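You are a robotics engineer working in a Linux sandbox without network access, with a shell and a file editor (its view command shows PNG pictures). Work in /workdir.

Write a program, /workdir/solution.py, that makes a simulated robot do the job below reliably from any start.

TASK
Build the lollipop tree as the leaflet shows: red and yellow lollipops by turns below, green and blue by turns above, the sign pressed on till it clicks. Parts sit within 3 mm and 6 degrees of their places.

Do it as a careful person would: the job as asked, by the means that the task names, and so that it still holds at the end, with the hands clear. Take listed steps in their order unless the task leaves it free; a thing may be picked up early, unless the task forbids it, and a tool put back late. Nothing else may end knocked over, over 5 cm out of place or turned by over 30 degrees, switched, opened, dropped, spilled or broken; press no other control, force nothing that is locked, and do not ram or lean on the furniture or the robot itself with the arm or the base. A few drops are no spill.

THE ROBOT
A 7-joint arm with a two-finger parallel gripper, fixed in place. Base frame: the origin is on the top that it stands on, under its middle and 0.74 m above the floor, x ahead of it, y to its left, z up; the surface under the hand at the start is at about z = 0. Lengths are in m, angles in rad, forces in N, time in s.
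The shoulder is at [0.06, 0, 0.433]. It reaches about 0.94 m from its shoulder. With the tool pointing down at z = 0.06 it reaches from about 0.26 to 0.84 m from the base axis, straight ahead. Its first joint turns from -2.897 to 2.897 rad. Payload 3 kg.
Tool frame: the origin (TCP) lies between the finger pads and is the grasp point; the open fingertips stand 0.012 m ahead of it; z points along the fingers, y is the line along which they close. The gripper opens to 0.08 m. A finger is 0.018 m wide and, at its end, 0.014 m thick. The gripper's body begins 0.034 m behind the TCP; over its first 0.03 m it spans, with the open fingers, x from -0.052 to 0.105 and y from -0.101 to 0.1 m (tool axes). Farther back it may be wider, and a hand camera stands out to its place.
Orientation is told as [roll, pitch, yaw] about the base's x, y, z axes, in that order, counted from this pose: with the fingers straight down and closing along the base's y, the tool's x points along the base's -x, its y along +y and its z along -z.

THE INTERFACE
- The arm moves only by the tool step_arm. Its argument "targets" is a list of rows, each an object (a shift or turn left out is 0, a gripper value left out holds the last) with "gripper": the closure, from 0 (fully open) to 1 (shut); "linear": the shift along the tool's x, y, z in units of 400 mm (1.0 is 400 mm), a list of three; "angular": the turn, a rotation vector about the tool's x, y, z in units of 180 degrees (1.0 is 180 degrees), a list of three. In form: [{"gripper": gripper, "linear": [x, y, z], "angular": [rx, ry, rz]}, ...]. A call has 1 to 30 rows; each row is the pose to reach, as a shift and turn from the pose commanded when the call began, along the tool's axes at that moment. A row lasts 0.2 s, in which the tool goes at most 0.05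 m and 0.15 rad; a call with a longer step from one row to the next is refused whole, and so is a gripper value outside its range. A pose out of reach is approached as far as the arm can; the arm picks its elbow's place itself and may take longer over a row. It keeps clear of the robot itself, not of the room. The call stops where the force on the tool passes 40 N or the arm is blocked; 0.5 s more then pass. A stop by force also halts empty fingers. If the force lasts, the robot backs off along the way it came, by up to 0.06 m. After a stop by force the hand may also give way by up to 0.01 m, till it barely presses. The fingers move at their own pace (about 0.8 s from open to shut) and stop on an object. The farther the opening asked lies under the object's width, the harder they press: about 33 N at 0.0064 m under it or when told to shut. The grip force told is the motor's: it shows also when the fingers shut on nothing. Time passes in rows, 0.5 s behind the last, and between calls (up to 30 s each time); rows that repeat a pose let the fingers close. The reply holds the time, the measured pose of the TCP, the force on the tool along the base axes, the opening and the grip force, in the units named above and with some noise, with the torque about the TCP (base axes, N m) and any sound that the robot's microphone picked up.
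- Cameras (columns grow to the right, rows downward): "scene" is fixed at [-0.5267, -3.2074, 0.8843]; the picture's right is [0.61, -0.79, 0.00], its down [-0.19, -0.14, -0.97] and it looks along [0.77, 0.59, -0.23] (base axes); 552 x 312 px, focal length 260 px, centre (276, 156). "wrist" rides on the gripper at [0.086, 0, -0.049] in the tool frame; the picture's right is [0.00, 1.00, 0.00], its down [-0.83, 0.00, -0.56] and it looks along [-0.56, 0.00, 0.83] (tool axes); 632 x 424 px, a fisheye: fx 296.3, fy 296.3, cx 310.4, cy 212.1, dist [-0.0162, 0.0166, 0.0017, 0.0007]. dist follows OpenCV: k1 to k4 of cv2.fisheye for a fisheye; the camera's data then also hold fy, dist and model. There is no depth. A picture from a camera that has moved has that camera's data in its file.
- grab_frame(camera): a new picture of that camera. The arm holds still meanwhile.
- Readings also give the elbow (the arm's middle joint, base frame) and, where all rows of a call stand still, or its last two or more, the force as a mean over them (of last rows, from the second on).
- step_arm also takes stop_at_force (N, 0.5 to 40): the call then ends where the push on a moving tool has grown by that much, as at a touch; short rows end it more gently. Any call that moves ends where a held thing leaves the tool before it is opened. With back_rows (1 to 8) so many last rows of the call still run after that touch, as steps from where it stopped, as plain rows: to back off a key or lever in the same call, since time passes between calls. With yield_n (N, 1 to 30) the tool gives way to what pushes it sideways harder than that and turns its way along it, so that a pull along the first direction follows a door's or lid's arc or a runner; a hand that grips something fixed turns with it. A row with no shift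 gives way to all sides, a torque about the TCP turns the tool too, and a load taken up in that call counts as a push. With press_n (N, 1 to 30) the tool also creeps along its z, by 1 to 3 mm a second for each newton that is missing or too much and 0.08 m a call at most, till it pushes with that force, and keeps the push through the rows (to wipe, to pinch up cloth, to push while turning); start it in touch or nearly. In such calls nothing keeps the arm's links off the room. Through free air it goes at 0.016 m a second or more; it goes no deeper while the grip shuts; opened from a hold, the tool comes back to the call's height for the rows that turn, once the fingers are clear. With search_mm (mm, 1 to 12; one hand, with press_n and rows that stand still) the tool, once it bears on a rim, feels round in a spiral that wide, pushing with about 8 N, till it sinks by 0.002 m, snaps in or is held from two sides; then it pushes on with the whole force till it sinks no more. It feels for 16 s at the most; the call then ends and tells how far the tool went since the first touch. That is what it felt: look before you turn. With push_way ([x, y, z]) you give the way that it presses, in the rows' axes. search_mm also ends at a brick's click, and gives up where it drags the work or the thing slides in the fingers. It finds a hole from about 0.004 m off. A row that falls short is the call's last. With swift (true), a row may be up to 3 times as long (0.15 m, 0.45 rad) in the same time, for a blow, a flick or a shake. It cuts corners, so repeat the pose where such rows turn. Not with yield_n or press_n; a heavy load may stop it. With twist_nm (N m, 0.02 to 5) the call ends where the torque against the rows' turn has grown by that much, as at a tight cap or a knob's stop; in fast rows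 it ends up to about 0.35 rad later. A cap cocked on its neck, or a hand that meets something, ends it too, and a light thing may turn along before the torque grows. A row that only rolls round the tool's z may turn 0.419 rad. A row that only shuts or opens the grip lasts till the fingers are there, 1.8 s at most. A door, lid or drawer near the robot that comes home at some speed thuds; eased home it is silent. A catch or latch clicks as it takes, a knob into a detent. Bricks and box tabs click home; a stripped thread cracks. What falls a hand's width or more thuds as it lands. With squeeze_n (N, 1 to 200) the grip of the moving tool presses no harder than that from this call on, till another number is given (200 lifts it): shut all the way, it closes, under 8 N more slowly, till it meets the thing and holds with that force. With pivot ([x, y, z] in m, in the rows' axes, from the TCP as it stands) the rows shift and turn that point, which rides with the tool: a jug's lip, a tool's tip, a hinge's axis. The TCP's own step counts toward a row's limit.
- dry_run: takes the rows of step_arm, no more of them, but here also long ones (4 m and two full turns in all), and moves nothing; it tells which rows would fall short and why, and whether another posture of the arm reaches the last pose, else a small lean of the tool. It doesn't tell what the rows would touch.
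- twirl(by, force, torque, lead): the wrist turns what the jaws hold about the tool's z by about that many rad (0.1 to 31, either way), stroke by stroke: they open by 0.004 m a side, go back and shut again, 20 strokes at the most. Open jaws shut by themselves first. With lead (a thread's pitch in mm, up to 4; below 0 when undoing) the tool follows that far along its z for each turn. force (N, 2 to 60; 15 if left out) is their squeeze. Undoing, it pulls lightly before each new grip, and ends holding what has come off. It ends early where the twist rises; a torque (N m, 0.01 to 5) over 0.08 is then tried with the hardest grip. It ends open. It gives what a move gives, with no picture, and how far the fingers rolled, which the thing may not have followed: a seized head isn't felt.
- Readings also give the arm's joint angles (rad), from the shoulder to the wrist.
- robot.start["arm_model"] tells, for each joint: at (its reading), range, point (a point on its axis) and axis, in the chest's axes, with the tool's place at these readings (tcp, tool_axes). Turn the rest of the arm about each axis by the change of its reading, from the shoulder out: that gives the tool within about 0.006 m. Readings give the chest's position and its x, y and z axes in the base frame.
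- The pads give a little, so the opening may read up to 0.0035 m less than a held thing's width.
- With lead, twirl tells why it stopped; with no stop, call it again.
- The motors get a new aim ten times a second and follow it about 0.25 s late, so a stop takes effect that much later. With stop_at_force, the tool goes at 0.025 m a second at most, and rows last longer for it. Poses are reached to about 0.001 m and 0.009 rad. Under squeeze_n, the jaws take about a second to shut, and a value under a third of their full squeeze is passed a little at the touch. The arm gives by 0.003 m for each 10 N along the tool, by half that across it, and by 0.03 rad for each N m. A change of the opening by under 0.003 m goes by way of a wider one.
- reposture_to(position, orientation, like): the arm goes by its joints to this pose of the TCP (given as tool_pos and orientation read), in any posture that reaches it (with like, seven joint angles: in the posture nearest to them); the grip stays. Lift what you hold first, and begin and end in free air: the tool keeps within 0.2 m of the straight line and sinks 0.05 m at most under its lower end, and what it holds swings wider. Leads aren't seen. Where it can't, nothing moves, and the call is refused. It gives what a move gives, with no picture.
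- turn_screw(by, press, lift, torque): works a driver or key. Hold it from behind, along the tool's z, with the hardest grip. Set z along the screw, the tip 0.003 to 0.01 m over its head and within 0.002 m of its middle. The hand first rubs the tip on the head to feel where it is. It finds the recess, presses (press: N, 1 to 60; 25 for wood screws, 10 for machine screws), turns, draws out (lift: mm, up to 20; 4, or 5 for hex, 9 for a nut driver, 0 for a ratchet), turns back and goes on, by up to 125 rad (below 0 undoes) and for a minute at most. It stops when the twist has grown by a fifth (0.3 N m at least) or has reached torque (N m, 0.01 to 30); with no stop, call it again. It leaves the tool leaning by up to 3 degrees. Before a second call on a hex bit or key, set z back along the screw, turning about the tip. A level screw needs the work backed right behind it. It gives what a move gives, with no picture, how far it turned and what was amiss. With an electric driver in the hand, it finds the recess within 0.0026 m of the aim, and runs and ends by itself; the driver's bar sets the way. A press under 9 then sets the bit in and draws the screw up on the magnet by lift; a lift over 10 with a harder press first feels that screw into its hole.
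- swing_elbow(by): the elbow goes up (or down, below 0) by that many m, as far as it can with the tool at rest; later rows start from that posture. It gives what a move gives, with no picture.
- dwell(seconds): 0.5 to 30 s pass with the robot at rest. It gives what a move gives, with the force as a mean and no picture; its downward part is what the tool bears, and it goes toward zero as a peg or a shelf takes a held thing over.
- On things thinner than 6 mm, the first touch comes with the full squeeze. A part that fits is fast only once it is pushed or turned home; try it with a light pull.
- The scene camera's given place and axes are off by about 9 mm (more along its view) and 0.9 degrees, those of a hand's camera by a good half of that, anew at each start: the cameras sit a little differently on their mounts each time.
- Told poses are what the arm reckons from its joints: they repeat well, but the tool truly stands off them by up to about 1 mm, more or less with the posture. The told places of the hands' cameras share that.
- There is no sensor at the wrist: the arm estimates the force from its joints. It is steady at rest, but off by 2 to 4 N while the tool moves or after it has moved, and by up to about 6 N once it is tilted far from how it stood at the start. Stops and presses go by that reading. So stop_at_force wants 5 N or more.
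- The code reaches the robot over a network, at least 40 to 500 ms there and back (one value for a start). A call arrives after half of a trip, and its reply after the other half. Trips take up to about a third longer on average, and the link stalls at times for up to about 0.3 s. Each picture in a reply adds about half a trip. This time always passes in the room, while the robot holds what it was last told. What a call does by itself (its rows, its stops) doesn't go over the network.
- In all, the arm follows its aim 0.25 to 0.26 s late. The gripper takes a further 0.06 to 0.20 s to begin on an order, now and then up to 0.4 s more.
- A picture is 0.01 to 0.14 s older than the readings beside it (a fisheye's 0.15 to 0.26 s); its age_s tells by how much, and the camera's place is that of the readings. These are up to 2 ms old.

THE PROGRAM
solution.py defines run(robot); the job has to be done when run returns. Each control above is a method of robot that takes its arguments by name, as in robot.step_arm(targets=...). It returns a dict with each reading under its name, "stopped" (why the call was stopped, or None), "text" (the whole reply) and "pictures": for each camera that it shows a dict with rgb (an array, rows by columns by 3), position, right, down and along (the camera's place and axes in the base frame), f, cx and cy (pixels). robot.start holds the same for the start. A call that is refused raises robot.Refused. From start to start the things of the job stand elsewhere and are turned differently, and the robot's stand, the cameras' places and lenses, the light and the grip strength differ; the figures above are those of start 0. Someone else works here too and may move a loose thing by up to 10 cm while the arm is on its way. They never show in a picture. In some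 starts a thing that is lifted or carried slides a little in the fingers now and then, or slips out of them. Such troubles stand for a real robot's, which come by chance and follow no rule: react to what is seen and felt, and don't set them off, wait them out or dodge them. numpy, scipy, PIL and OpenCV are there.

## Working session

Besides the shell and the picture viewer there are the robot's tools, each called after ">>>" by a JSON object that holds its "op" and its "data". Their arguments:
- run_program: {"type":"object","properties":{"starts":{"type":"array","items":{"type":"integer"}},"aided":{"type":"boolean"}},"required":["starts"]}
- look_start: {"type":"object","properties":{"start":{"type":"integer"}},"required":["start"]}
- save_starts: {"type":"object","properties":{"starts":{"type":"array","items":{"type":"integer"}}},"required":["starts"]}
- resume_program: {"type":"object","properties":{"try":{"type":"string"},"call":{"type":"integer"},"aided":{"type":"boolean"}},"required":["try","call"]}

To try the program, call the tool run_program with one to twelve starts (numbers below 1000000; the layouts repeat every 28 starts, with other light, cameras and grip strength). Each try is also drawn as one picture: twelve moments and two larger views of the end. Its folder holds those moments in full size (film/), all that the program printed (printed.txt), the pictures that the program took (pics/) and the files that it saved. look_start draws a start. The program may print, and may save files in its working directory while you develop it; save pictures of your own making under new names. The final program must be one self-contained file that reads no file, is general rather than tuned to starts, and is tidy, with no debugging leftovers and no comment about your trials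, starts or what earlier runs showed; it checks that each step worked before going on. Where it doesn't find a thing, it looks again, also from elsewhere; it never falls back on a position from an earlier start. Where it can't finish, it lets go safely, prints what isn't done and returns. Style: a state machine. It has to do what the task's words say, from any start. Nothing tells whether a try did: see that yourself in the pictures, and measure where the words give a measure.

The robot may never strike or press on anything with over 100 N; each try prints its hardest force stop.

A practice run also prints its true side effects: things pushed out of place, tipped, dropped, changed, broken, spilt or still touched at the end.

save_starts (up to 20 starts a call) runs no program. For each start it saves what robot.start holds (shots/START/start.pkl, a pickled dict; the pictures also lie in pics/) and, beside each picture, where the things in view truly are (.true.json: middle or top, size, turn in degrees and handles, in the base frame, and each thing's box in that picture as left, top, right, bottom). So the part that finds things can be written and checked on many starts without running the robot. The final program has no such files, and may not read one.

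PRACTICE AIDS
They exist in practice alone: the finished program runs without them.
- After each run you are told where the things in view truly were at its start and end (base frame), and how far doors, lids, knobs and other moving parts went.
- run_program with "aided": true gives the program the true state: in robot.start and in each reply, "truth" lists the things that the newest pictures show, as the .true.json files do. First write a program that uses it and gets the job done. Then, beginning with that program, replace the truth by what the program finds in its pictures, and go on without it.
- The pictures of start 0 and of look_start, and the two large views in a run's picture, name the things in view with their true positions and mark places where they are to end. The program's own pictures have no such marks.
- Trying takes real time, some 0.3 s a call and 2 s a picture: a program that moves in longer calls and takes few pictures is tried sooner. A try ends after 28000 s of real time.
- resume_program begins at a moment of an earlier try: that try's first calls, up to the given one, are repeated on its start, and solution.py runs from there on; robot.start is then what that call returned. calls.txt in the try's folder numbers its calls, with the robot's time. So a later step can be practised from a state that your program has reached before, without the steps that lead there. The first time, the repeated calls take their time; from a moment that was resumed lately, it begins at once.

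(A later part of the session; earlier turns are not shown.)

```bash
cd /workdir && cat src/70_job.py
```

```text
# ---------------------------------------------------------------- the job

TOUCH, BUMP = 6.0, 12.0
MOST_SETBACKS, MOST_MISSES = 24, 7
AIMS = 0.0013 * np.array([(0, 0, 0), (0, 0, 0), (1, 0, 0), (-1, 0, 0), (0, 1, 0), (0, -1, 0), (2, 0, 0), (-2, 0, 0)])
SIDES = (-1.55, 0.0, 1.55, 3.1)


def high_outlooks(place, sides=SIDES):
    yaws = bearing(outwards(place)) + np.array(sides)
    return [Pose(tool_axes(yaw, -0.3), place * FLAT - 0.08 * heading(yaw) + 0.41 * UP) for yaw in yaws]


def low_outlooks(place, height, sides=SIDES):
    yaws = bearing(outwards(place)) + np.array(sides[::-1])
    return [Pose(tool_axes(yaw), place * FLAT - 0.02 * heading(yaw) + height * UP) for yaw in yaws]


def table_outlooks(table):
    """Outlooks along the middle of the table, from one end to the other."""
    places = [table([0.28, side, 0]) for side in (-0.45, -0.22, 0.22, 0.45)]
    return [pose for place in places if norm(outwards(place)) > 0.25 for pose in high_outlooks(place, SIDES[:3])]


def backdrop_outlooks(spots, here):
    """Poses in which the load is seen against the bare table, in light from one side and another."""
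    spots = sorted(spots, key=lambda spot: norm(spot - here))
    views = [(spot, bearing(outwards(spot)) + side, height) for height in (0.19, 0.28) for spot in spots
             for side in (0, 1.3, -1.3, 2.8)]
    return [Pose(tool_axes(yaw), spot - 0.07 * heading(yaw) + height * UP) for spot, yaw, height in views]


class Setback(Exception):
    """A step has not worked. The place, if there is one, has to be looked at again."""

    def __init__(self, reason, place=None):
        super().__init__(reason)
        self.place = place


def require(condition, reason, place=None):
    if not condition:
        raise Setback(reason, place)


class Job:
    """The state machine: each state is a method that returns the next one. A setback in any of
    them leads to `recover`."""

    def __init__(self, robot):
        self.arm = Arm(robot)
        self.bench = Bench(self.arm.kinematics)
        self.views, self.rounds, self.doubtful, self.way_back = [], [], [], []
        self.part = self.grip = self.socket = self.pick = self.route = self.load_view = None
        self.setbacks, self.misses, self.pole_seen = 0, 0, False

    def run(self, state):
        while state:
            try:
                state = state()
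            except Setback as setback:
                print(setback)
                self.doubtful += [] if setback.place is None else [setback.place]
                state = self.recover

    # ---- moves that the states share

    def go(self, posture):
        arm = self.arm
        postures = self.bench.travel(arm.posture, posture, arm.gap, arm.load)
        return bool(postures) and arm.travel(postures)

    def advance(self, pose):
        """Goes on to the pose with care, and notes the way back."""
        self.way_back.insert(0, self.arm.pose)
        require(self.arm.move(pose, step=0.01, rest=1, stop_at_force=BUMP), 'The hand did not get through.')

    def views_from(self, poses):
        """Yields a view from each of the poses that can be reached."""
        arm = self.arm
        for pose, posture in self.bench.stations(poses, arm.gap, arm.load):
            if self.go(posture):
                arm.move(pose)
                yield arm.look(learn_seat=not self.bench.tree)
            require(not arm.load or self.holding(), 'The part has left the fingers.')

    def retreat(self):
        self.arm.move(*self.way_back, step=0.01)
        self.way_back = []

    def holding(self):
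        return self.arm.gap > self.grip.width / 2

    def push(self, beyond, force):
        """Goes in along the route, at most that far beyond its end, till the force is met. Tells how
        far short of the end it stopped."""
        arm, end = self.arm, self.route.contact
        way = unit(end.p - self.route.near.p)
        arm.move(end.shifted(beyond * way), step=0.002, stop_at_force=force)
        require(self.holding(), 'The part has left the fingers.')
        return (end.p - arm.pose.p) @ way

    def set_down(self):
        """Lowers the load onto a free spot, or else where the hand is, and lets go of it."""
        arm = self.arm
        route = self.bench.way_down(arm.load, self.grip) or self.pick
        self.go(route.posture)
        height = Part(arm.load.shape, arm.pose @ arm.load.pose).bottom()
        top = arm.pose
        arm.move(top.shifted((0.012 - height) * UP), step=0.01, stop_at_force=BUMP)
        arm.move(arm.pose.shifted(-0.012 * UP * (not arm.stopped)), step=0.002, stop_at_force=TOUCH)
        arm.set_gap(self.grip.opening)
        arm.load = None
        self.doubtful.append(arm.pose.p)
        arm.move(arm.pose @ BACK_OFF, top, step=0.02)

    # ---- states: taking stock

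    def seek_foot(self):
        """Looks about from where the hand is till the foot shows, and then at the foot from all sides."""
        views, here = [self.arm.look()], self.arm.pose.p
        for side in SIDES + SIDES:
            for guess in standing_places(FOOT, Chart(views, 0.4 * heading(0.0), 0.8))[:1]:
                self.views = list(self.views_from(high_outlooks(guess)))
                views += self.views
                for place in standing_places(FOOT, Chart(self.views or views, guess, 0.25))[:1]:
                    self.views += self.views_from(low_outlooks(place, 0.27))
                    if len(self.views) > 3 and self.bench.calibrate(self.views, place):
                        self.rounds = [table_outlooks(self.bench.table)]
                        return self.take_stock
            views += self.views_from([Pose(tool_axes(bearing(here) + side), here * FLAT + HIGH_TRAVEL * UP)])
        return self.finish

    def survey(self):
        """Starts afresh with views of the tree and of the places in doubt."""
        bench, tree = self.bench, self.bench.tree.guide.pose.p
        if not self.arm.load:
            self.arm.set_gap(FULL_GAP)
        places = [bench.outlook_place(place) for place in self.doubtful[-1:] if norm((place - tree) * FLAT) > 0.12]
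        outlooks = [pose for place in places for pose in low_outlooks(place, TRAVEL_HEIGHT, SIDES[:3])]
        self.rounds = [outlooks + high_outlooks(tree) + low_outlooks(tree, TRAVEL_HEIGHT), table_outlooks(bench.table)]
        self.views, self.doubtful = [self.arm.look()], []
        return self.search

    def search(self):
        """Adds the next round of views, as long as there is one."""
        if not self.rounds:
            return self.finish
        self.views += self.views_from([pose.shifted(0.07 * UP * bool(self.arm.load)) for pose in self.rounds.pop(0)])
        return self.take_stock

    def take_stock(self):
        if not self.bench.take_stock(self.views, self.arm.load, self.arm.heard_click()):
            return self.search
        return self.gauge if self.arm.load else self.choose

    def choose(self):
        """Picks the next part. Without one, the table is looked over before the job is ended."""
        plan = next(filter(None, self.bench.plans()), None)
        if plan:
            self.part, self.route, self.socket = plan
            self.grip, self.views = self.route.choice[0], []
            return self.approach
        if not self.views:
            return self.survey
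        return self.search if self.bench.tree.wanted() else self.finish

    # ---- states: taking a part

    def approach(self):
        """Brings the open fingers round the part, and finds it anew at each stage."""
        arm, part, views = self.arm, self.part, []
        planned = self.route.contact
        require(self.go(self.route.posture) and arm.set_gap(self.grip.opening), 'The way to the part was barred.')
        for stage in ('hover', 'near', 'contact'):
            self.advance(getattr(self.route, stage))
            views.append(arm.look())
            found, score = self.bench.refind(part, views)
            if score < 0.35:
                self.bench.mirages.append(part.middle())
                raise Setback(f'The {part.shape.name} is not where it was.', part.middle())
            part.pose = found.pose
            self.route = pick_route(part, *self.route.choice)
            distance, angle = planned.gap_to(self.route.contact)
            if distance > 0.012 or angle > 0.25:
                return self.replan
        self.load_view = views[-1]
        return self.roll if self.socket is ROLL else self.grasp

    def replan(self):
        """Chooses anew, since the part does not lie as the route to it took for granted."""
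        self.retreat()
        self.setbacks += 1
        return self.choose if self.setbacks < MOST_SETBACKS else self.finish

    def roll(self):
        """Rolls the part a little towards the open, under the tips of the shut fingers."""
        arm, part = self.arm, self.part
        across = 0.026 * unit(arm.pose.R[:, 1] * FLAT)
        stroke = max(across, -across, key=lambda shift: self.bench.room_about(part, shift / 2))
        arm.move(arm.pose.shifted(-0.012 * UP), step=0.002, stop_at_force=TOUCH)
        pressed = arm.pose.shifted(-0.0012 * UP)
        arm.move(pressed, pressed.shifted(stroke), step=0.004, rest=1, stop_at_force=BUMP)
        self.way_back.insert(0, arm.pose.shifted(0.02 * UP))
        raise Setback(f'The {part.shape.name} had to be rolled clear.', part.middle())

    def grasp(self):
        arm, part, route, grip = self.arm, self.part, self.route, self.grip
        arm.set_gap(0.0)
        if abs(arm.gap - grip.width) > 0.004:
            arm.set_gap(grip.opening)
            raise Setback(f'The grip on the {part.shape.name} missed.', part.middle())
        turned = upright((0, 0, 0), grip.askew(route.choice[1]))
        arm.load = Part(part.shape, arm.pose.inverse() @ part.pose @ turned)
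        self.bench.loose.remove(part)
        self.pick, self.misses = route, 0
        lifted_off = arm.move(route.off, step=0.01, stop_at_force=BUMP)
        arm.move(route.hover, rest=1)
        route.posture, self.way_back = arm.posture, []
        require(lifted_off and self.holding(), f'The {part.shape.name} was not lifted.')
        return self.lay_down if self.socket is ASIDE else self.gauge

    def gauge(self):
        """Measures how the part sits in the fingers, before changing backgrounds till two measures agree."""
        arm, load, measures = self.arm, self.arm.load, []
        outlooks = backdrop_outlooks(self.bench.spots, arm.pose.p)[self.misses // 2 % 3::3]
        for view in itertools.chain([arm.look()], itertools.islice(self.views_from(outlooks), 6)):
            require(self.holding(), 'The part has left the fingers.')
            moved = has_moved(load, self.load_view, view)
            found = gauged(load, view, moved)
            settled = found and borne_out(found, measures + [load] * (not moved))
            if settled:
                arm.load, self.load_view, self.views = settled, view, []
                return self.carry
            measures += [found] * bool(found)
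        self.misses += 2
        raise Setback(f'The {load.shape.name} is not clearly seen in the fingers.')

    def carry(self):
        load = self.arm.load
        sockets = [socket for shape, socket in self.bench.tree.wanted() if shape is load.shape]
        for self.socket in sorted(sockets, key=lambda socket: socket != self.socket):
            route = self.bench.way_home(load, self.grip, self.socket)
            if route:
                self.route = route
                require(self.go(route.posture), 'The way to the tree was cut short.')
                return self.align
        return self.lay_down

    def lay_down(self):
        """Sets down a part that can't go to its place as it is held, to take it up anew."""
        self.set_down()
        self.setbacks += 1
        return self.survey if self.setbacks < MOST_SETBACKS else self.finish

    # ---- states: putting a part on

    def align(self):
        """Brings the part just before its place, finding the tree anew at each stage."""
        arm, tree, load = self.arm, self.bench.tree, self.arm.load
        guide = tree.part(self.socket[0]) if self.socket else tree.guide
        aimed = Part(load.shape, load.pose.shifted(AIMS[self.misses % len(AIMS)]))
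        for stage in ('hover', 'near', 'near', 'near'):
            self.advance(getattr(self.route, stage))
            view = arm.look()
            require(self.holding() and (self.setbacks % 4 == 3 or not has_moved(load, self.load_view, view)),
                    f'The {load.shape.name} has slid in the fingers.')
            self.pole_seen = tree.track(guide, [view])
            require(self.pole_seen is not False, 'The tree is not where it was.', guide.pose.p)
            self.route = home_route(tree, aimed, self.socket, self.route.choice)
            if norm((arm.pose @ load.pose).p - (self.route.near @ load.pose).p) < 0.0008:
                break
        self.misses += 1
        self.advance(self.route.near)
        return self.plant if self.socket else self.press_on if load.shape is SIGN else self.thread

    def thread(self):
        """Slides a tier or the spacer down the pole. Where the load hid the tree, the pole has to come through."""
        arm, name = self.arm, self.arm.load.shape.name
        self.way_back.insert(0, arm.pose)
        if self.push(0.0, TOUCH) > 0.003:
            threaded = (arm.pose @ arm.load.pose).p[2] < POLE_TOP - 0.006
            require(threaded and self.push(0.0, BUMP) < 0.02, f'The {name} did not go onto the pole.')
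        if not self.pole_seen:
            top = arm.load.pose @ Pose(p=arm.load.shape.holes[0].centre + 0.002 * UP)
            share, _ = support(Part(POLE_END, top), [arm.look().of_load()], within=3.0)
            require(share > 0.5, f'The pole does not come through the {name}.', arm.pose.p)
        return self.release

    def press_on(self):
        """Presses the sign on till it clicks."""
        self.way_back.insert(0, self.arm.pose)
        for force in (TOUCH, 2 * TOUCH, 3 * TOUCH):
            if self.push(0.006, force) > 0.01 or self.arm.heard_click():
                break
        require(self.arm.heard_click(), 'The sign has not clicked.')
        return self.release

    def plant(self):
        """Pushes the stick to the bottom of its socket, and by it turns the tier into line."""
        arm, tree = self.arm, self.bench.tree
        self.way_back.insert(0, arm.pose)
        require(abs(self.push(0.007, TOUCH)) < 0.004, 'The stick did not meet the bottom of its socket.')
        tier = tree.part(self.socket[0])
        tree.track(tier, [arm.look()])
        twist = np.clip(tree.twist(self.socket), -0.2, 0.2)
        if abs(twist) > 0.04:
            pole, eased = upright(tier.pose.p), arm.pose.shifted(0.002 * (arm.pose @ arm.load.pose).axis)
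            turns = [pole @ upright((0, 0, 0), angle) @ pole.inverse() for angle in np.linspace(0, twist, 5)]
            if arm.move(*[motion @ eased for motion in turns], stop_at_force=BUMP):
                tier.pose = turns[-1] @ tier.pose
        return self.release

    def release(self):
        arm = self.arm
        hover = arm.pose @ self.route.contact.inverse() @ self.route.hover
        self.part.pose = arm.pose @ arm.load.pose
        require(arm.set_gap(self.grip.opening), 'The fingers did not open.')
        arm.load, self.way_back = None, [hover]
        require(arm.move(arm.pose @ BACK_OFF, hover, step=0.02, rest=1), 'The hand did not come clear.')
        self.way_back = []
        return self.check

    def check(self):
        """Makes sure that the part has stayed in its place."""
        tree, shape, views = self.bench.tree, self.part.shape, [self.arm.look()]
        if self.socket:
            placed = tree.track(tree.part(self.socket[0]), views) is not False and tree.fill(self.socket, shape.paint, views)
        else:
            placed = (shape is not SIGN or self.arm.heard_click()) and tree.take_on(shape, self.part.pose.yaw, views)
        require(placed, f'The {shape.name} is not seen in its place.', self.part.pose.p)
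        self.setbacks, self.bench.mirages = 0, []
        return self.choose

    # ---- states: trouble and the end

    def recover(self):
        """Goes back the way that the hand came, and decides what has to be seen again."""
        arm = self.arm
        self.setbacks += 1
        self.bench.failed_routes.append(self.route)
        if arm.load and not self.holding():
            print(f'The {arm.load.shape.name} has slipped out of the fingers.')
            arm.load = None
            self.doubtful.append(arm.pose.p)
        self.retreat()
        if self.setbacks >= MOST_SETBACKS:
            return self.finish
        if arm.load and self.misses >= MOST_MISSES:
            return self.lay_down
        return self.survey if self.doubtful or not arm.load or self.setbacks % 3 == 0 else self.gauge

    def finish(self):
        arm, tree = self.arm, self.bench.tree
        if arm.load:
            self.set_down()
        arm.travel([arm.posture, lifted(arm.kinematics, arm.posture, HIGH_TRAVEL)])
        if not tree:
            print('Not done: the foot of the tree was not found.')
        elif tree.lacking():
            print('Not on the tree: ' + ', '.join(f'{count} x {shape.name}' for shape, count in tree.lacking().items()))
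        else:
            print('The tree is built.')


def run(robot):
    job = Job(robot)
    job.run(job.seek_foot)
```

```bash
cd /workdir && cat src/57_grips.py src/60_bench.py
```

```text
# ---------------------------------------------------------------- grips

FULL_TURN = np.arange(0, 2 * np.pi, np.pi / 18)
BACK_OFF = Pose(p=(0, 0, -0.035))
LOOSE_TOP = 0.125
ENTRY_GAP = 0.008
TIP_CLEARANCE = 0.0025
ASIDE, ROLL = 'aside', 'roll'


class Grip:
    """How a part is taken: where on its axis, how far short of that the tool stays, how wide the
    part is there, how far the fingers open, and the tool's leans (pitch, roll) against that axis,
    of which those nearest to the ideal pitch are best. A part that isn't round names the yaws from
    which it may be taken; the closing fingers turn it square if it is flat."""

    def __init__(self, height, short, width, opening, pitches, rolls=(0.0,), yaws=FULL_TURN, ideal=0.0, flat=False):
        self.height, self.short, self.width, self.opening = height, short, width, opening
        self.leans, self.yaws, self.ideal, self.flat = list(itertools.product(pitches, rolls)), yaws, ideal, flat

    def cost(self, lean):
        """Leaning and shallow grips are less sure."""
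        return (1.5 * (abs(lean[0]) - self.ideal) ** 2 + (0.3 if self.ideal else 4) * lean[1] ** 2
                + (self.short / 0.015) ** 2)

    def tool(self, yaw, lean):
        """The tool's pose in the part's frame."""
        return Pose(tool_axes(yaw, *lean), self.height * UP) @ Pose(p=-self.short * UP)

    def askew(self, yaw):
        """How far the closing fingers turn the part."""
        return wrap(yaw, np.pi) if self.flat else 0.0


def either_way(*angles):
    return sorted({sign * angle for angle in angles for sign in (1, -1)})


STEEP = (0.6, 0.7, 0.8, 0.9, 1.0, 1.2, 1.5)
ACROSS = either_way(0.7, 1.0, 1.3, 1.55, 1.85, 2.2)
EDGE_ON = np.array([np.pi / 2, -np.pi / 2])
FACE_ON = np.add.outer([0, np.pi], np.arange(-5, 6) * np.pi / 18).ravel()
TIER_PITCHES = (0, 0.15, 0.3, -0.2, -0.35)
SIGN_PITCHES = (0, 0.25, 0.45, 0.6, 0.75, 0.9, -0.3)
GRIPS = {LARGE_TIER: [Grip(0.031, 0, 0.026, 0.04, TIER_PITCHES)],
         SMALL_TIER: [Grip(0.028, 0, 0.026, 0.038, TIER_PITCHES)],
         SPACER: [Grip(0.037, 0, 0.0216, 0.036, (0, 0.25, 0.45, 0.6, 0.75, -0.3))],
         SIGN: [Grip(SIGN_MIDDLE, short, 0.008, 0.066, SIGN_PITCHES, yaws=FACE_ON, flat=True)
                for short in (0.006, 0.013)]}
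LYING_GRIPS = {SPACER: [Grip(0.028, 0, 0.0216, 0.036, STEEP)],
               SIGN: [Grip(0.011, 0, 0.0186, 0.034, STEEP, yaws=EDGE_ON)]}
ASIDE_GRIPS = {SPACER: [Grip(0.022, 0, 0.0216, 0.034, ACROSS, ideal=1.55),
                        Grip(0.022, 0, 0.044, 0.056, (0, np.pi), either_way(np.pi / 2), ideal=1.55)],
               SIGN: [Grip(0.011, 0, 0.0186, 0.032, ACROSS, yaws=EDGE_ON, ideal=1.55),
                      Grip(SIGN_MIDDLE, 0, 0.056, 0.068, either_way(1.2, 1.55, 1.9), either_way(0, 0.3, 0.6, 0.9),
                           EDGE_ON, ideal=1.55)]}
ROLL_GRIPS = {SPACER: [Grip(0.022, 0.027, 0.0, 0.0, ACROSS, ideal=1.55)]}
for lollipop in LOLLIPOPS.values():
    GRIPS[lollipop] = [Grip(0, -0.002, 0.032, 0.041, (-0.38, -0.3, -0.2, 0, 0.2, 0.3, 0.4, 0.5, 0.6, 0.8),
                            either_way(0, 0.15, 0.3))]
    LYING_GRIPS[lollipop] = [Grip(0, 0, 0.032, 0.046, (0.4, 0.5) + STEEP, either_way(0, 0.3))]
    ASIDE_GRIPS[lollipop] = [Grip(0, 0.002, 0.032, 0.043, [0.3, 0.5] + ACROSS, either_way(0, 0.35, 0.7, 1), ideal=1.4),
                             Grip(-0.045, 0, 2 * STICK_RADIUS, 0.015, ACROSS, ideal=1.4),
                             Grip(-0.07, 0, 2 * STICK_RADIUS, 0.015, ACROSS, ideal=1.4)]
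    ROLL_GRIPS[lollipop] = [Grip(0, 0.033, 0.0, 0.0, ACROSS, ideal=1.4)]


def takes(part, aim):
    """The ways to take the part, each a grip and a lean, the best ones first. A part that is only
    to be put ASIDE may be taken in more ways than one that is to go onto the tree."""
    grips = GRIPS[part.shape]
    if aim is ROLL:
        grips = ROLL_GRIPS.get(part.shape, []) if not part.stands() else []
    elif part.shape in LYING_GRIPS and not (part.stands() and part.shape in SEATS):
        grips = ASIDE_GRIPS[part.shape] if aim is ASIDE else grips if part.stands() else LYING_GRIPS[part.shape]
    return sorted(((grip, lean) for grip in grips for lean in grip.leans), key=lambda take: take[0].cost(take[1]))


def pick_route(part, grip, yaw, lean):
    """The way to a part. Near the table, the fingers stop short by as much as they have to."""
    grasp = part.pose @ grip.tool(yaw, lean)
    shortfall = max(TIP_CLEARANCE - lowest(grasp, finger_boxes(grip.opening)).min(), 0)
    grasp = grasp @ Pose(p=UP * shortfall / min(grasp.axis[2], -0.5))
    out = outwards(grasp.p)
    off = grasp.shifted(0.035 * (part.pose.axis if part.stands() else UP))
    rise = max(LOOSE_TOP - 0.035 - part.bottom(), 0.02)
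    hover = off.shifted(rise * UP + unit(out) * np.clip(0.27 - norm(out), 0, 0.04))
    cost = 2 * grip.askew(yaw) ** 2 + (shortfall / 0.009) ** 6
    return Route(hover, grasp @ BACK_OFF, grasp, off, (grip, yaw, lean), cost)


def pick_routes(part, grip, lean):
    steepness = 0.5 if grip.opening else 0.9
    routes = [pick_route(part, grip, yaw, lean) for yaw in grip.yaws
              if (part.pose @ grip.tool(yaw, lean)).axis[2] < -steepness]
    return [route for route in routes if route.cost < 3]


def pole_route(tree, shape, hold, yaw):
    """The way onto the pole, as far down as the palm allows. The yaw counts from the part below."""
    goal = tree.seat(shape, tree.guide.pose.yaw + yaw)
    seated = goal @ hold.inverse()
    entry = seated.shifted(UP * (POLE_TOP + ENTRY_GAP - goal.p[2]))
    into_palm = seated.inverse()(goal.p * FLAT + POLE_TOP * UP)[2] + PALM - 0.002 - 0.005 * norm(seated.axis * FLAT)
    end = seated if shape is SIGN else seated.shifted(UP * max(into_palm / seated.axis[2], 0))
    return Route(entry.shifted(0.04 * UP), entry, end, end @ BACK_OFF, yaw, 0.0)


def socket_route(tree, hold, socket, spin):
    """The way into a socket. A tier that hangs askew levels under the push, which sets the depth."""
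    goal = tree.lollipop_seat(*socket) @ upright((0, 0, 0), spin)
    seated = goal @ hold.inverse()
    entry = seated.shifted(goal.axis * (SOCKET_DEPTH + ENTRY_GAP))
    end = seated.shifted(goal.axis * (goal.axis @ (tree.lollipop_seat(*socket, level=True).p - goal.p)))
    outward = unit(end.R[:, 0] * FLAT) @ unit(goal.axis * FLAT)
    return Route(entry.shifted(goal.axis * 0.04), entry, end, end @ BACK_OFF, spin, 1 - outward)


def home_route(tree, load, socket, choice):
    return socket_route(tree, load.pose, socket, choice) if socket else pole_route(tree, load.shape, load.pose, choice)


def home_routes(tree, load, socket):
    """The ways by which a part so held may go to its place."""
    eighths, foot = np.arange(8) * np.pi / 4, tree.stack[0].pose
    turns = {LARGE_TIER: eighths + np.pi / 8 + bearing(foot.p) - foot.yaw, SMALL_TIER: eighths, SIGN: eighths[::2]}
    routes = [home_route(tree, load, socket, choice) for choice in turns.get(load.shape, FULL_TURN)]
    return [route for route in routes if route.cost < 0.95]


def rest_routes(load, spot):
    """Ways to set a held part down on the table: standing if it can stand, else as flat as the hand
    gets it. A lying part is best taken up again if its lower end points away from the robot."""
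    routes, shape, hanging = [], load.shape, TOOL_DOWN @ load.pose.axis
    stands = shape in SEATS and hanging[2] > 0.8
    tilt = 0.0 if stands else 1.57 if shape in SEATS else 1.41
    level = unit(hanging * FLAT + [-0.05, 0, 0])
    lean = turn_of(turn_onto(hanging, np.sin(tilt) * level + np.cos(tilt) * UP))
    for yaw in FULL_TURN[::2]:
        axes = turn(UP * yaw) @ turn(unit(lean) * min(norm(lean), 0.75)) @ TOOL_DOWN
        part = Part(shape, Pose(axes) @ load.pose)
        contact = Pose(axes, spot - part.middle() * FLAT + (0.001 - part.bottom()) * UP)
        contact.p[2] += max(TIP_CLEARANCE - lowest(contact, finger_boxes(0.05)).min(), 0)
        astray = 0 if stands else 1 + unit(part.pose.axis * FLAT) @ unit(outwards(spot))
        routes.append(Route(contact.shifted(LOOSE_TOP * UP), contact.shifted(0.02 * UP), contact, contact @ BACK_OFF,
                            yaw, 2 * astray))
    return routes
# ---------------------------------------------------------------- the bench

CHART_REACH = 0.75
WALL_RADIUS = 50.0
TRAVEL_HEIGHT, HIGH_TRAVEL = 0.33, 0.42


def nearest_views(point, views, most=8):
    shown = [view for view in views if view.shows(point[None])[0]] or views
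    return sorted(shown, key=lambda view: norm(view.pose.p - point))[:most]


class Bench:
    """What stands on the table, as last seen, and the ways between these things."""

    def __init__(self, kinematics):
        self.kinematics, self.tree, self.table = kinematics, None, None
        self.loose, self.holders, self.spots = [], [], []
        self.leaflet = self.carton = self.wall = NO_BEADS
        self.failed_routes, self.mirages = [], []

    def parts(self, but=None):
        on_tree = self.tree.parts() if self.tree else []
        return [part for part in on_tree + self.loose + self.holders if part is not but]

    def beads(self, pole=True):
        beads = np.vstack([ROBOT_BEADS, self.wall, self.leaflet, self.carton] + [part.beads() for part in self.parts()])
        return beads if pole else beads[norm((beads[:, :3] - self.tree.guide.pose.p) * FLAT) > 0.002]

    # ---- seeing

    def calibrate(self, views, place):
        """Solves the camera's seat and colour from views of the foot and the tiers, and finds the table
        and the wall behind it, as one huge bead. Tells whether the foot is truly at that place."""
        rig, parts = views[0].rig, [Part(FOOT, upright(place))]
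        fit(parts, views, reaches=(12, 8, 5, 3), calibrate=True)
        rig.gains = table_gains(views, parts[0])
        if likeness(parts[0], views, within=2.0) < 0.4:
            rig.error, rig.gains = np.zeros(6), None
            return False
        self.tree, self.table = Tree(parts[0]), table_frame(Chart(views, place, CHART_REACH), place)
        self.wall = np.append(self.table([TABLE_DEPTH + WALL_RADIUS, 0, 0.4]), WALL_RADIUS)[None]
        chart = Chart(views, place, CHART_REACH, self.table)
        for shape in TIER_PAINTS:
            parts += [part for score, part in self.standing(shape, chart)[:1] if score > 0.6]
            fit(parts, views, reaches=(4, 3, 2, 2), calibrate=True)
        return True

    def standing(self, shape, chart):
        """What may be parts of this shape that stand as they were laid out: (likeness, part), best first."""
        found = []
        for place in standing_places(shape, chart):
            reaches, least = ((8, 5, 3, 2), 0.7) if shape in SEATS else ((4, 3, 2, 2), 0.25)
            head, score = best_fit(shape.head, [upright(place, yaw) for yaw in shape.spins()],
                                   nearest_views(place, chart.views), self.tree.parts(), reaches=reaches, within=1.8)
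            found += [(score, Part(shape, head.pose))] if score > least else []
        return sorted(found, key=lambda entry: -entry[0])

    def fallen(self, shape, chart):
        """Like standing, for parts that have come down anyhow or have stuck on the pole."""
        places = fallen_places(shape, chart)
        trials = [fallen_poses(shape, place, nearest_views(place, chart.views)) for place in places]
        if shape in self.tree.unstacked()[:1]:
            trials.append([upright(self.tree.seat(shape).p * FLAT + z * UP, yaw) for yaw in shape.spins()
                           for z in np.arange(POLE_TOP - 0.004, SEATS[shape], -0.012)])
        found = []
        for poses in filter(None, trials):
            part, score = best_fit(shape, poses, nearest_views(poses[0].p, chart.views), self.tree.parts(), ANYHOW,
                                   within=1.5)
            found += [(score, Part(shape, part.pose, astray=True))] if score > 0.45 else []
        return found

    def refind(self, part, views):
        """The loose part as these near views show it, and how well the last of them bears it out."""
        others = self.parts(but=part)
        shape, spread = (part.shape, ANYHOW) if part.astray else (part.shape.head, STANDING)
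        found, score = best_fit(shape, [part.pose], views, others, spread)
        if score < 0.85:
            spun = [part.pose @ upright((0, 0, 0), spin) for spin in shape.spins()]
            poses = fallen_poses(shape, found.middle(), views) if part.astray else spun
            other, better = best_fit(shape, poses, views, others, spread)
            found = other if better > score + 0.1 else found
        return found, likeness(found, views[-1:], others, within=3.0)

    def plausible(self, part):
        """Whether the part is not known already, no print on leaflet or carton, and not often sought in vain."""
        middle, printed = part.middle(), np.vstack([self.leaflet, self.carton])
        known = [other.middle() for other in self.tree.parts() + self.loose]
        return (all(norm(place - middle) > 0.02 for place in known)
                and np.all(norm(printed[:, :3] - middle) > printed[:, 3] + 0.005)
                and sum(norm(place - middle) < 0.02 for place in self.mirages) < 3)

    def note_holders(self, shape, contents):
        """Locates blocks or the peg board by what stands in them. Emptied ones are taken to stay put."""
        parts = [part for part in self.loose if part.shape in contents and not part.astray]
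        while holder := holder_under(shape, parts):
            self.holders = [old for old in self.holders if old.shape is not shape
                            or norm(old.pose.p - holder.pose.p) > 0.11] + [holder]
            parts = [part for part in parts if norm((part.pose.p - holder.pose.p) * FLAT) > 0.07]

    def take_stock(self, views, load, clicked):
        """Reads the whole table from the views; tells whether the tree was found."""
        chart = Chart(views, self.table([0.3, 0, 0]), CHART_REACH, self.table)
        if not self.tree.locate(chart, clicked):
            return False
        self.leaflet = max(leaflet_beads(chart), self.leaflet, key=len)
        self.carton = carton_beads(chart, self.tree.guide.pose.p)
        self.loose, found, counts = [], [], self.tree.lacking()
        if load:
            counts[load.shape] = counts.get(load.shape, 1) - 1
        for shape, count in counts.items():
            standing = self.standing(shape, chart)
            found += standing + (self.fallen(shape, chart) if sum(score > 0.5 for score, _ in standing) < count else [])
        for _, part in sorted(found, key=lambda entry: -entry[0] + 0.15 * entry[1].astray):
            if counts[part.shape] and self.plausible(part):
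                self.loose.append(part)
                counts[part.shape] -= 1
        self.note_holders(BLOCK, LOLLIPOPS.values())
        self.note_holders(BOARD, (SPACER, SIGN))
        self.spots = free_spots(chart, self.beads())
        return True

    # ---- planning

    def outlook_place(self, place):
        """The place nearest to this one over which the hand is well within reach and away from the wall."""
        place = place - max(self.table.inverse()(place)[0] - TABLE_DEPTH + 0.25, 0) * self.table.R[:, 0]
        return SHOULDER * FLAT + unit(outwards(place)) * np.clip(norm(outwards(place)), 0.3, 0.68)

    def stations(self, poses, gap, load):
        """Those of the poses that the arm takes with ease and with room about it, each with its posture."""
        if not poses:
            return []
        postures, reached = self.kinematics.inverse(poses)
        beads = self.beads()
        rooms = np.minimum(room_at(poses, gap, load, beads, TRAVEL_ROOM / 2), link_room(self.kinematics, postures, beads))
        return list(itertools.compress(zip(poses, postures), reached & (rooms > 0.9) & (self.kinematics.strain(postures) < 3)))

    def room_about(self, part, shift):
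        """How far the part's middle, so shifted, would be from the other things."""
        beads = np.vstack([ROBOT_BEADS, self.leaflet, self.carton] + [other.beads() for other in self.parts(but=part)])
        return np.min(norm(beads[:, :3] - part.middle() - shift) - beads[:, 3])

    def travel(self, start, goal, gap, load):
        """A load is carried low, so that it would not fall far."""
        height = HIGH_TRAVEL if load and not len(self.leaflet) else 0.15 if load else TRAVEL_HEIGHT
        return travel_plan(self.kinematics, start, goal, height, gap, load, self.beads())

    def best(self, routes, gap, beads):
        for route in routes:
            route.cost += sum(route.resembles(failed) for failed in self.failed_routes)
        return best_route(self.kinematics, routes, gap, beads) if routes else None

    def way_home(self, load, grip, socket):
        return self.best(home_routes(self.tree, load, socket), grip.opening, self.beads(pole=bool(socket)))

    def way_down(self, load, grip):
        routes = (self.best(rest_routes(load, spot), grip.opening, self.beads()) for spot in self.spots)
        return min(filter(None, routes), key=lambda route: route.cost, default=None)

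    def way_to_take(self, parts, socket):
        """Of parts that are alike, the one that is best taken, and the route to it. Unless it is to be
        put ASIDE or to ROLL, it is taken in such a way that it can go on to its place."""
        best, least, beads = None, np.inf, self.beads()
        for grip, lean in takes(parts[0], socket) if parts else ():
            cost = grip.cost(lean)
            if cost + 0.2 >= least:
                break
            picks = [(part, self.best(pick_routes(part, grip, lean), grip.opening, beads)) for part in parts]
            part, route = min(picks, key=lambda pick: pick[1].cost if pick[1] else np.inf)
            cost += route.cost if route else np.inf
            if socket not in (ASIDE, ROLL) and cost < least:
                home = self.way_home(Part(part.shape, grip.tool(0.0, lean).inverse()), grip, socket)
                cost += home.cost if home else np.inf
            if cost < least:
                best, least = (part, route, socket), cost
        return best

    def plans(self):
        """Ways to go on: (part, route to it, socket) or None. Parts that are astray come first, while
        the choice of sockets is widest, be it only to lay them down better. A part that can't be
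        got at is rolled into the open; the last resort is to clear away what stands next to it."""
        wanted = self.tree.wanted()
        due = [part for part in self.loose if part.shape in dict(wanted)]
        for part in due:
            if part.astray:
                yield from (self.way_to_take([part], socket) for shape, socket in wanted if shape is part.shape)
                yield self.way_to_take([part], ASIDE)
        for shape, socket in wanted:
            yield self.way_to_take([part for part in due if part.shape is shape and not part.astray], socket)
        for part in due:
            if sum(norm(route.contact.p - part.middle()) < 0.06 for route in self.failed_routes) < 6:
                yield self.way_to_take([part], ROLL)
            near = {other: norm(other.middle() - part.middle()) for other in self.loose if not other.astray}
            yield from (self.way_to_take([other], ASIDE) for other in sorted(near, key=near.get) if near[other] < 0.1)
```

```bash
cd /workdir && cat src/50_arm.py src/55_plan.py src/27_hand.py
```

```text
# ---------------------------------------------------------------- the arm

ROW_TURN = 0.12
MOST_ROWS = 30
LONGEST_HOP = np.array([1.1, 0.9, 1.1, 1.1, 1.5, 1.5, 2.6])


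class Arm:
    """Moves the tool, works the gripper and takes pictures. Its load is the part that it holds,
    in the tool's frame."""

    def __init__(self, robot):
        self.robot, self.kinematics = robot, Kinematics(robot.start)
        self.offset, self.heard, self.load, self.seats = np.zeros(3), '', None, []
        self.note(robot.start)
        self.rig = Rig(self.told.inverse() @ told_pose(robot.start['pictures']['wrist']))

    def note(self, reply):
        self.told = Pose(Rotation.from_euler('xyz', reply['orientation']).as_matrix() @ TOOL_DOWN, reply['tool_pos'])
        self.posture, self.gap = np.array(reply['joint angles']), reply['finger_gap']
        self.stopped = reply['stopped']
        self.heard += f" {reply.get('heard') or ''}".rstrip()

    @property
    def pose(self):
        """The tool's pose, in the frame in which the camera measures."""
        return self.told.shifted(self.offset)

    def call(self, control, **arguments):
        try:
            self.note(control(**arguments))
        except self.robot.Refused as refusal:
            self.stopped = str(refusal)
        return not self.stopped

    def near(self, pose):
        distance, angle = self.pose.gap_to(pose)
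        return distance < 0.004 and angle < 0.04

    def move(self, *poses, step=0.04, rest=0, **options):
        """Goes along straight lines through the poses; tells whether the last was reached."""
        path = [self.pose]
        for pose in poses:
            start, (distance, angle) = path[-1], path[-1].gap_to(pose)
            count = max(1, int(np.ceil(max(distance / step, angle / ROW_TURN))))
            path += [start.towards(pose, k / count) for k in range(1, count + 1)]
        path = path[1:] + path[-1:] * rest
        for first in range(0, len(path), MOST_ROWS):
            chunk, back = path[first:first + MOST_ROWS], self.pose.inverse()
            rows = [{'linear': (move.p / 0.4).tolist(), 'angular': (turn_of(move.R) / np.pi).tolist()}
                    for move in (back @ pose for pose in chunk)]
            if not (self.call(self.robot.step_arm, targets=rows, **options) and self.near(chunk[-1])):
                return False
        return True

    def hop(self, start, end, splits=3):
        """Goes by the joints from one posture to another. A hop that is refused is taken in halves."""
        pose = self.kinematics.poses(end)[0]
        orientation = Rotation.from_matrix(pose.R @ TOOL_DOWN.T).as_euler('xyz')
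        try:
            self.note(self.robot.reposture_to(position=pose.p.tolist(), orientation=orientation.tolist(),
                                              like=end.tolist()))
        except self.robot.Refused:
            middle = (start + end) / 2
            return splits > 0 and self.hop(start, middle, splits - 1) and self.hop(middle, end, splits - 1)
        return not self.stopped

    def travel(self, postures):
        """Goes through the postures, in hops so short that they are taken as planned. From an obstacle it
        goes back by a hop."""
        for first, last in zip(postures, postures[1:]):
            stations = np.linspace(first, last, int(np.ceil(np.max((np.abs(last - first) - 0.005) / LONGEST_HOP))) + 1)
            for start, end in zip(stations, stations[1:]):
                if not self.hop(start, end):
                    if self.stopped and 'held thing' not in self.stopped:
                        self.hop(self.posture, start)
                    return False
        return True

    def set_gap(self, gap):
        """Opens or shuts the fingers; tells whether they got there."""
        self.call(self.robot.step_arm, targets=[{'gripper': float(np.clip(1 - gap / FULL_GAP, 0, 1))}])
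        return abs(self.gap - gap) < 0.003

    def heard_click(self):
        """Whether a catch has been heard to take, and not to give way since."""
        return max(self.heard.rfind('snap'), self.heard.rfind('click')) > self.heard.rfind('pop')

    def look(self, learn_seat=False):
        view = View(self.robot.grab_frame(camera='wrist')['pictures']['wrist'], self.rig, self.gap, self.load)
        if learn_seat:
            self.seats.append(self.told.inverse() @ view.told)
            self.rig.seat = Pose(Rotation.from_matrix([seat.R for seat in self.seats]).mean().as_matrix(),
                                 np.mean([seat.p for seat in self.seats], 0))
        self.offset = np.clip(view.tool.p - self.told.p, -0.0015, 0.0015)
        return view
# ---------------------------------------------------------------- room to move

SHOULDER = np.array([0.06, 0.0, 0.433])
FINGER_ROOM, BODY_ROOM, TRAVEL_ROOM = 0.006, 0.02, 0.03
LEAST_ROOM = 0.25
ARM_BEADS = ((0, 0), (0, 0.078), (0.2, 0.03), (0.2, 0.07), (0.4, 0.04), (0.6, 0), (1, 0))
LINK_RADII = np.array([0.06] * 9 + [0.125])
FOREARM_TWISTS = (0.0, 1.9, -1.9)


def box_beads(low, high, radius):
    """Spheres that fill a box."""
    steps = [np.linspace(a + radius, b - radius, int((b - a) / radius)) for a, b in zip(low, high)]
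    centres = np.stack(np.meshgrid(*steps), -1).reshape(-1, 3)
    return np.column_stack([centres, np.full(len(centres), radius)])


ROBOT_BEADS = np.vstack([box_beads((0.08, -0.13, 0.055), (0.145, 0.22, 0.1), 0.015),
                         box_beads((-0.1, -0.14, 0.03), (0.11, 0.23, 0.11), 0.03),
                         [[0.06, 0, z, 0.092] for z in np.arange(0.12, 0.46, 0.03)]])


def box_room(poses, boxes, comfort, beads, pads=0.0):
    """For each pose, the free space round the boxes, less its pad, as a share of what is comfortable."""
    low, high, rooms = boxes[:, 0].min(0), boxes[:, 1].max(0), []
    for pose, pad in zip(poses, np.broadcast_to(pads, len(poses))):
        local = pose.inverse()(beads[:, :3])
        close = np.all(np.maximum(low - local, local - high) - beads[:, 3:] < pad + np.max(comfort), 1)
        gaps = np.vstack([box_gaps(boxes, local[close]) - beads[close, 3:], lowest(pose, boxes)])
        rooms.append(min(np.min((gaps - pad) / comfort), 1))
    return np.array(rooms)


def hand_room(poses, gap, beads, pads=0.0):
    fingers = finger_boxes(gap)
    comfort = np.repeat([FINGER_ROOM, BODY_ROOM], [len(fingers), len(BODY_BOXES)])
    return box_room(poses, np.concatenate([fingers, BODY_BOXES]), comfort, beads, pads)


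def link_room(kinematics, postures, beads):
    """Like hand_room, for the wrist, the forearm and the elbow."""
    R, _, points, axes = kinematics.forward(postures)
    flange, elbow, wrist, bulge = points[:, 6], points[:, 3], points[:, 5], axes[:, 5]
    centres = np.stack([flange - depth * R[:, :, 2] for depth in (0.03, 0.09, 0.14)]
                       + [wrist + share * (elbow - wrist) + side * bulge for share, side in ARM_BEADS], 1)
    beads = beads[beads[:, 2] + beads[:, 3] > centres[..., 2].min() - 0.13]
    gaps = np.min(norm(centres[:, :, None] - beads[:, :3]) - beads[:, 3], 2, initial=1)
    return (np.minimum(gaps, centres[..., 2]) - LINK_RADII).min(1) / BODY_ROOM


def outwards(point):
    return (point - SHOULDER) * FLAT


def lifted(kinematics, posture, height):
    """A posture near this one with the tool at least that high, drawn to where the arm is at ease."""
    pose = kinematics.poses(posture)[0]
    rise, out = height - pose.p[2], outwards(pose.p)
    if rise < 0.01:
        return posture
    drawn = np.clip(np.clip(norm(out), 0.35, 0.72) - norm(out), -rise / 2, rise / 2)
    return kinematics.inverse([pose.shifted(rise * UP + drawn * unit(out))], [posture], firmness=0.04, rounds=10)[0][0]


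def room_at(poses, gap, load, beads, pads):
    """Like hand_room, for the hand with its load if it has one."""
    rooms = hand_room(poses, gap, beads, pads)
    if not load:
        return rooms
    return np.minimum(rooms, box_room([pose @ load.pose for pose in poses], load.shape.box, BODY_ROOM, beads, pads))


def travel_room(kinematics, stations, gap, load, beads):
    """The least room on a way that runs evenly through these postures. Away from its ends it has to
    keep wider of things."""
    postures = np.vstack([np.linspace(a, b, int(np.abs(b - a).max() / 0.04) + 2) for a, b in zip(stations, stations[1:])])
    poses = kinematics.poses(postures)
    gone = np.append(0, np.cumsum([norm(b.p - a.p) for a, b in zip(poses, poses[1:])]))
    pads = np.clip(0.2 * (np.minimum(gone, gone[-1] - gone) - 0.03), 0, TRAVEL_ROOM)
    rooms = np.minimum(room_at(poses, gap, load, beads, pads), link_room(kinematics, postures, beads) - pads / BODY_ROOM)
    return rooms.min() + 1 - min(rooms[0], rooms[-1])


def travel_ways(kinematics, start, goal, least_height):
    """Ever higher ways from one posture to another: first direct ones, then by way of an upraised arm."""
    heights = np.arange(least_height, 0.5, 0.06)
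    for upraised in (False, True):
        for height in heights:
            ends = [lifted(kinematics, posture, height) for posture in (start, goal)]
            middle = sum(pose.p for pose in kinematics.poses(ends))
            between = [np.array([bearing(middle), -0.1, 0, 1.9, 0, 1.0, (start[6] + goal[6]) / 2])] * upraised
            yield [start, ends[0], *between, ends[1], goal]


def travel_plan(kinematics, start, goal, least_height, gap, load, beads):
    """Postures that lead from start to goal, no higher than they have to; None if there is no room."""
    best, most = None, -0.7
    for plan in travel_ways(kinematics, start, goal, least_height):
        room = travel_room(kinematics, plan, gap, load, beads)
        if room > most + 0.15:
            best, most = plan, room
        if most > 0.7:
            break
    return best


# ---------------------------------------------------------------- routes

class Route:
    """A round for the tool: from hover by way of near to a contact, then by way of off back to hover."""

    def __init__(self, hover, near, contact, off, choice, cost):
        self.hover, self.near, self.contact, self.off = hover, near, contact, off
        self.choice, self.cost, self.posture = choice, cost, None

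    def resembles(self, other):
        distance, angle = self.contact.gap_to(other.contact)
        return distance < 0.02 and angle < 0.45

    def poses(self):
        corners = [self.hover, self.near, self.contact, self.off, self.hover]
        return [a.towards(b, share) for a, b in zip(corners, corners[1:])
                for share in np.linspace(0, 1, int(a.gap_to(b)[0] / 0.015) + 2)[1:]]


def tightness(room):
    return 2 * (1 - room) ** 2


def trace(kinematics, routes, twist, beads):
    """The routes that the arm can follow with its forearm twisted so: their indices, the strain on
    the way and the posture at the hover."""
    legs = [(route.contact, route.off, route.near, route.near.towards(route.hover, 0.5), route.hover)
            for route in routes]
    alive, strain = np.arange(len(routes)), np.zeros(len(routes))
    postures = kinematics.natural([route.contact for route in routes], twist)
    for stage in range(5):
        if not len(alive):
            break
        solved, reached = kinematics.inverse([legs[k][stage] for k in alive], postures)
        reached &= (link_room(kinematics, solved, beads) > LEAST_ROOM)
        reached &= (stage == 0) | (np.abs(solved - postures).max(1) < 1.2)
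        alive, postures, strain = alive[reached], solved[reached], np.maximum(strain, kinematics.strain(solved))[reached]
    return zip(alive, strain, postures)


def best_route(kinematics, routes, gap, beads):
    """The cheapest of the routes that the arm can follow with room to spare, or None."""
    rooms = hand_room([route.contact for route in routes], gap, beads)
    routes, rooms = [route for route, room in zip(routes, rooms) if room > LEAST_ROOM], rooms[rooms > LEAST_ROOM]
    best, least = None, np.inf
    for twist in FOREARM_TWISTS:
        if least < 1 or not routes:
            break
        traced = [(routes[k].cost + strain, k, posture) for k, strain, posture in trace(kinematics, routes, twist, beads)]
        for cost, k, posture in sorted(traced, key=lambda entry: entry[0] + tightness(rooms[entry[1]])):
            if cost + tightness(rooms[k]) > least - 0.05:
                break
            room = hand_room(routes[k].poses(), gap, beads).min()
            if room > LEAST_ROOM and cost + tightness(room) < least:
                best, least = routes[k], cost + tightness(room)
                best.posture = posture
    if best:
        best.cost = least
    return best
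# ---------------------------------------------------------------- the hand

PALM = 0.034
FULL_GAP = 0.08
BODY_BOXES = np.array([[[-0.025, -0.103, -0.11], [0.025, 0.103, -PALM]],
                       [[-0.054, -0.026, -0.11], [-0.025, 0.026, -0.042]],
                       [[0.025, -0.026, -0.12], [0.112, 0.026, -0.046]]])
PALM_BOX = np.array([[[-0.03, -0.101, -0.1], [0.023, 0.101, -PALM]]])


def finger_boxes(gap):
    """Boxes (low corner, high corner) round the two fingers, in the tool frame."""
    one = np.array([[[-0.009, 0.0, -0.008], [0.009, 0.0145, 0.012]],
                    [[-0.010, 0.003, -0.016], [0.010, 0.021, -0.008]],
                    [[-0.011, 0.006, -PALM], [0.011, 0.0265, -0.016]]]) + [0, gap / 2, 0]
    return np.concatenate([one, np.sort(one * [1, -1, 1], 1)])


def lowest(pose, boxes):
    """The height of each box's lowest corner."""
    return pose.p[2] + (boxes * pose.R[2]).min(1).sum(1)


def box_gaps(boxes, points):
    """Distances of points (... x 3) from each box; below zero inside."""
    over = np.maximum(boxes[:, 0] - points[..., None, :], points[..., None, :] - boxes[:, 1])
    return norm(np.maximum(over, 0)) + np.minimum(over.max(-1), 0)


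def boxes_between(boxes, eye, points, pad):
    """Which points are hidden from the eye by one of the boxes."""
    way = (points - eye)[..., None, :] + 1e-12
    ends = (boxes[:, 0] - pad - eye) / way, (boxes[:, 1] + pad - eye) / way
    enter, leave = np.minimum(*ends).max(-1), np.maximum(*ends).min(-1)
    return ((enter < leave) & (enter < 1) & (leave > 0)).any(-1)
```

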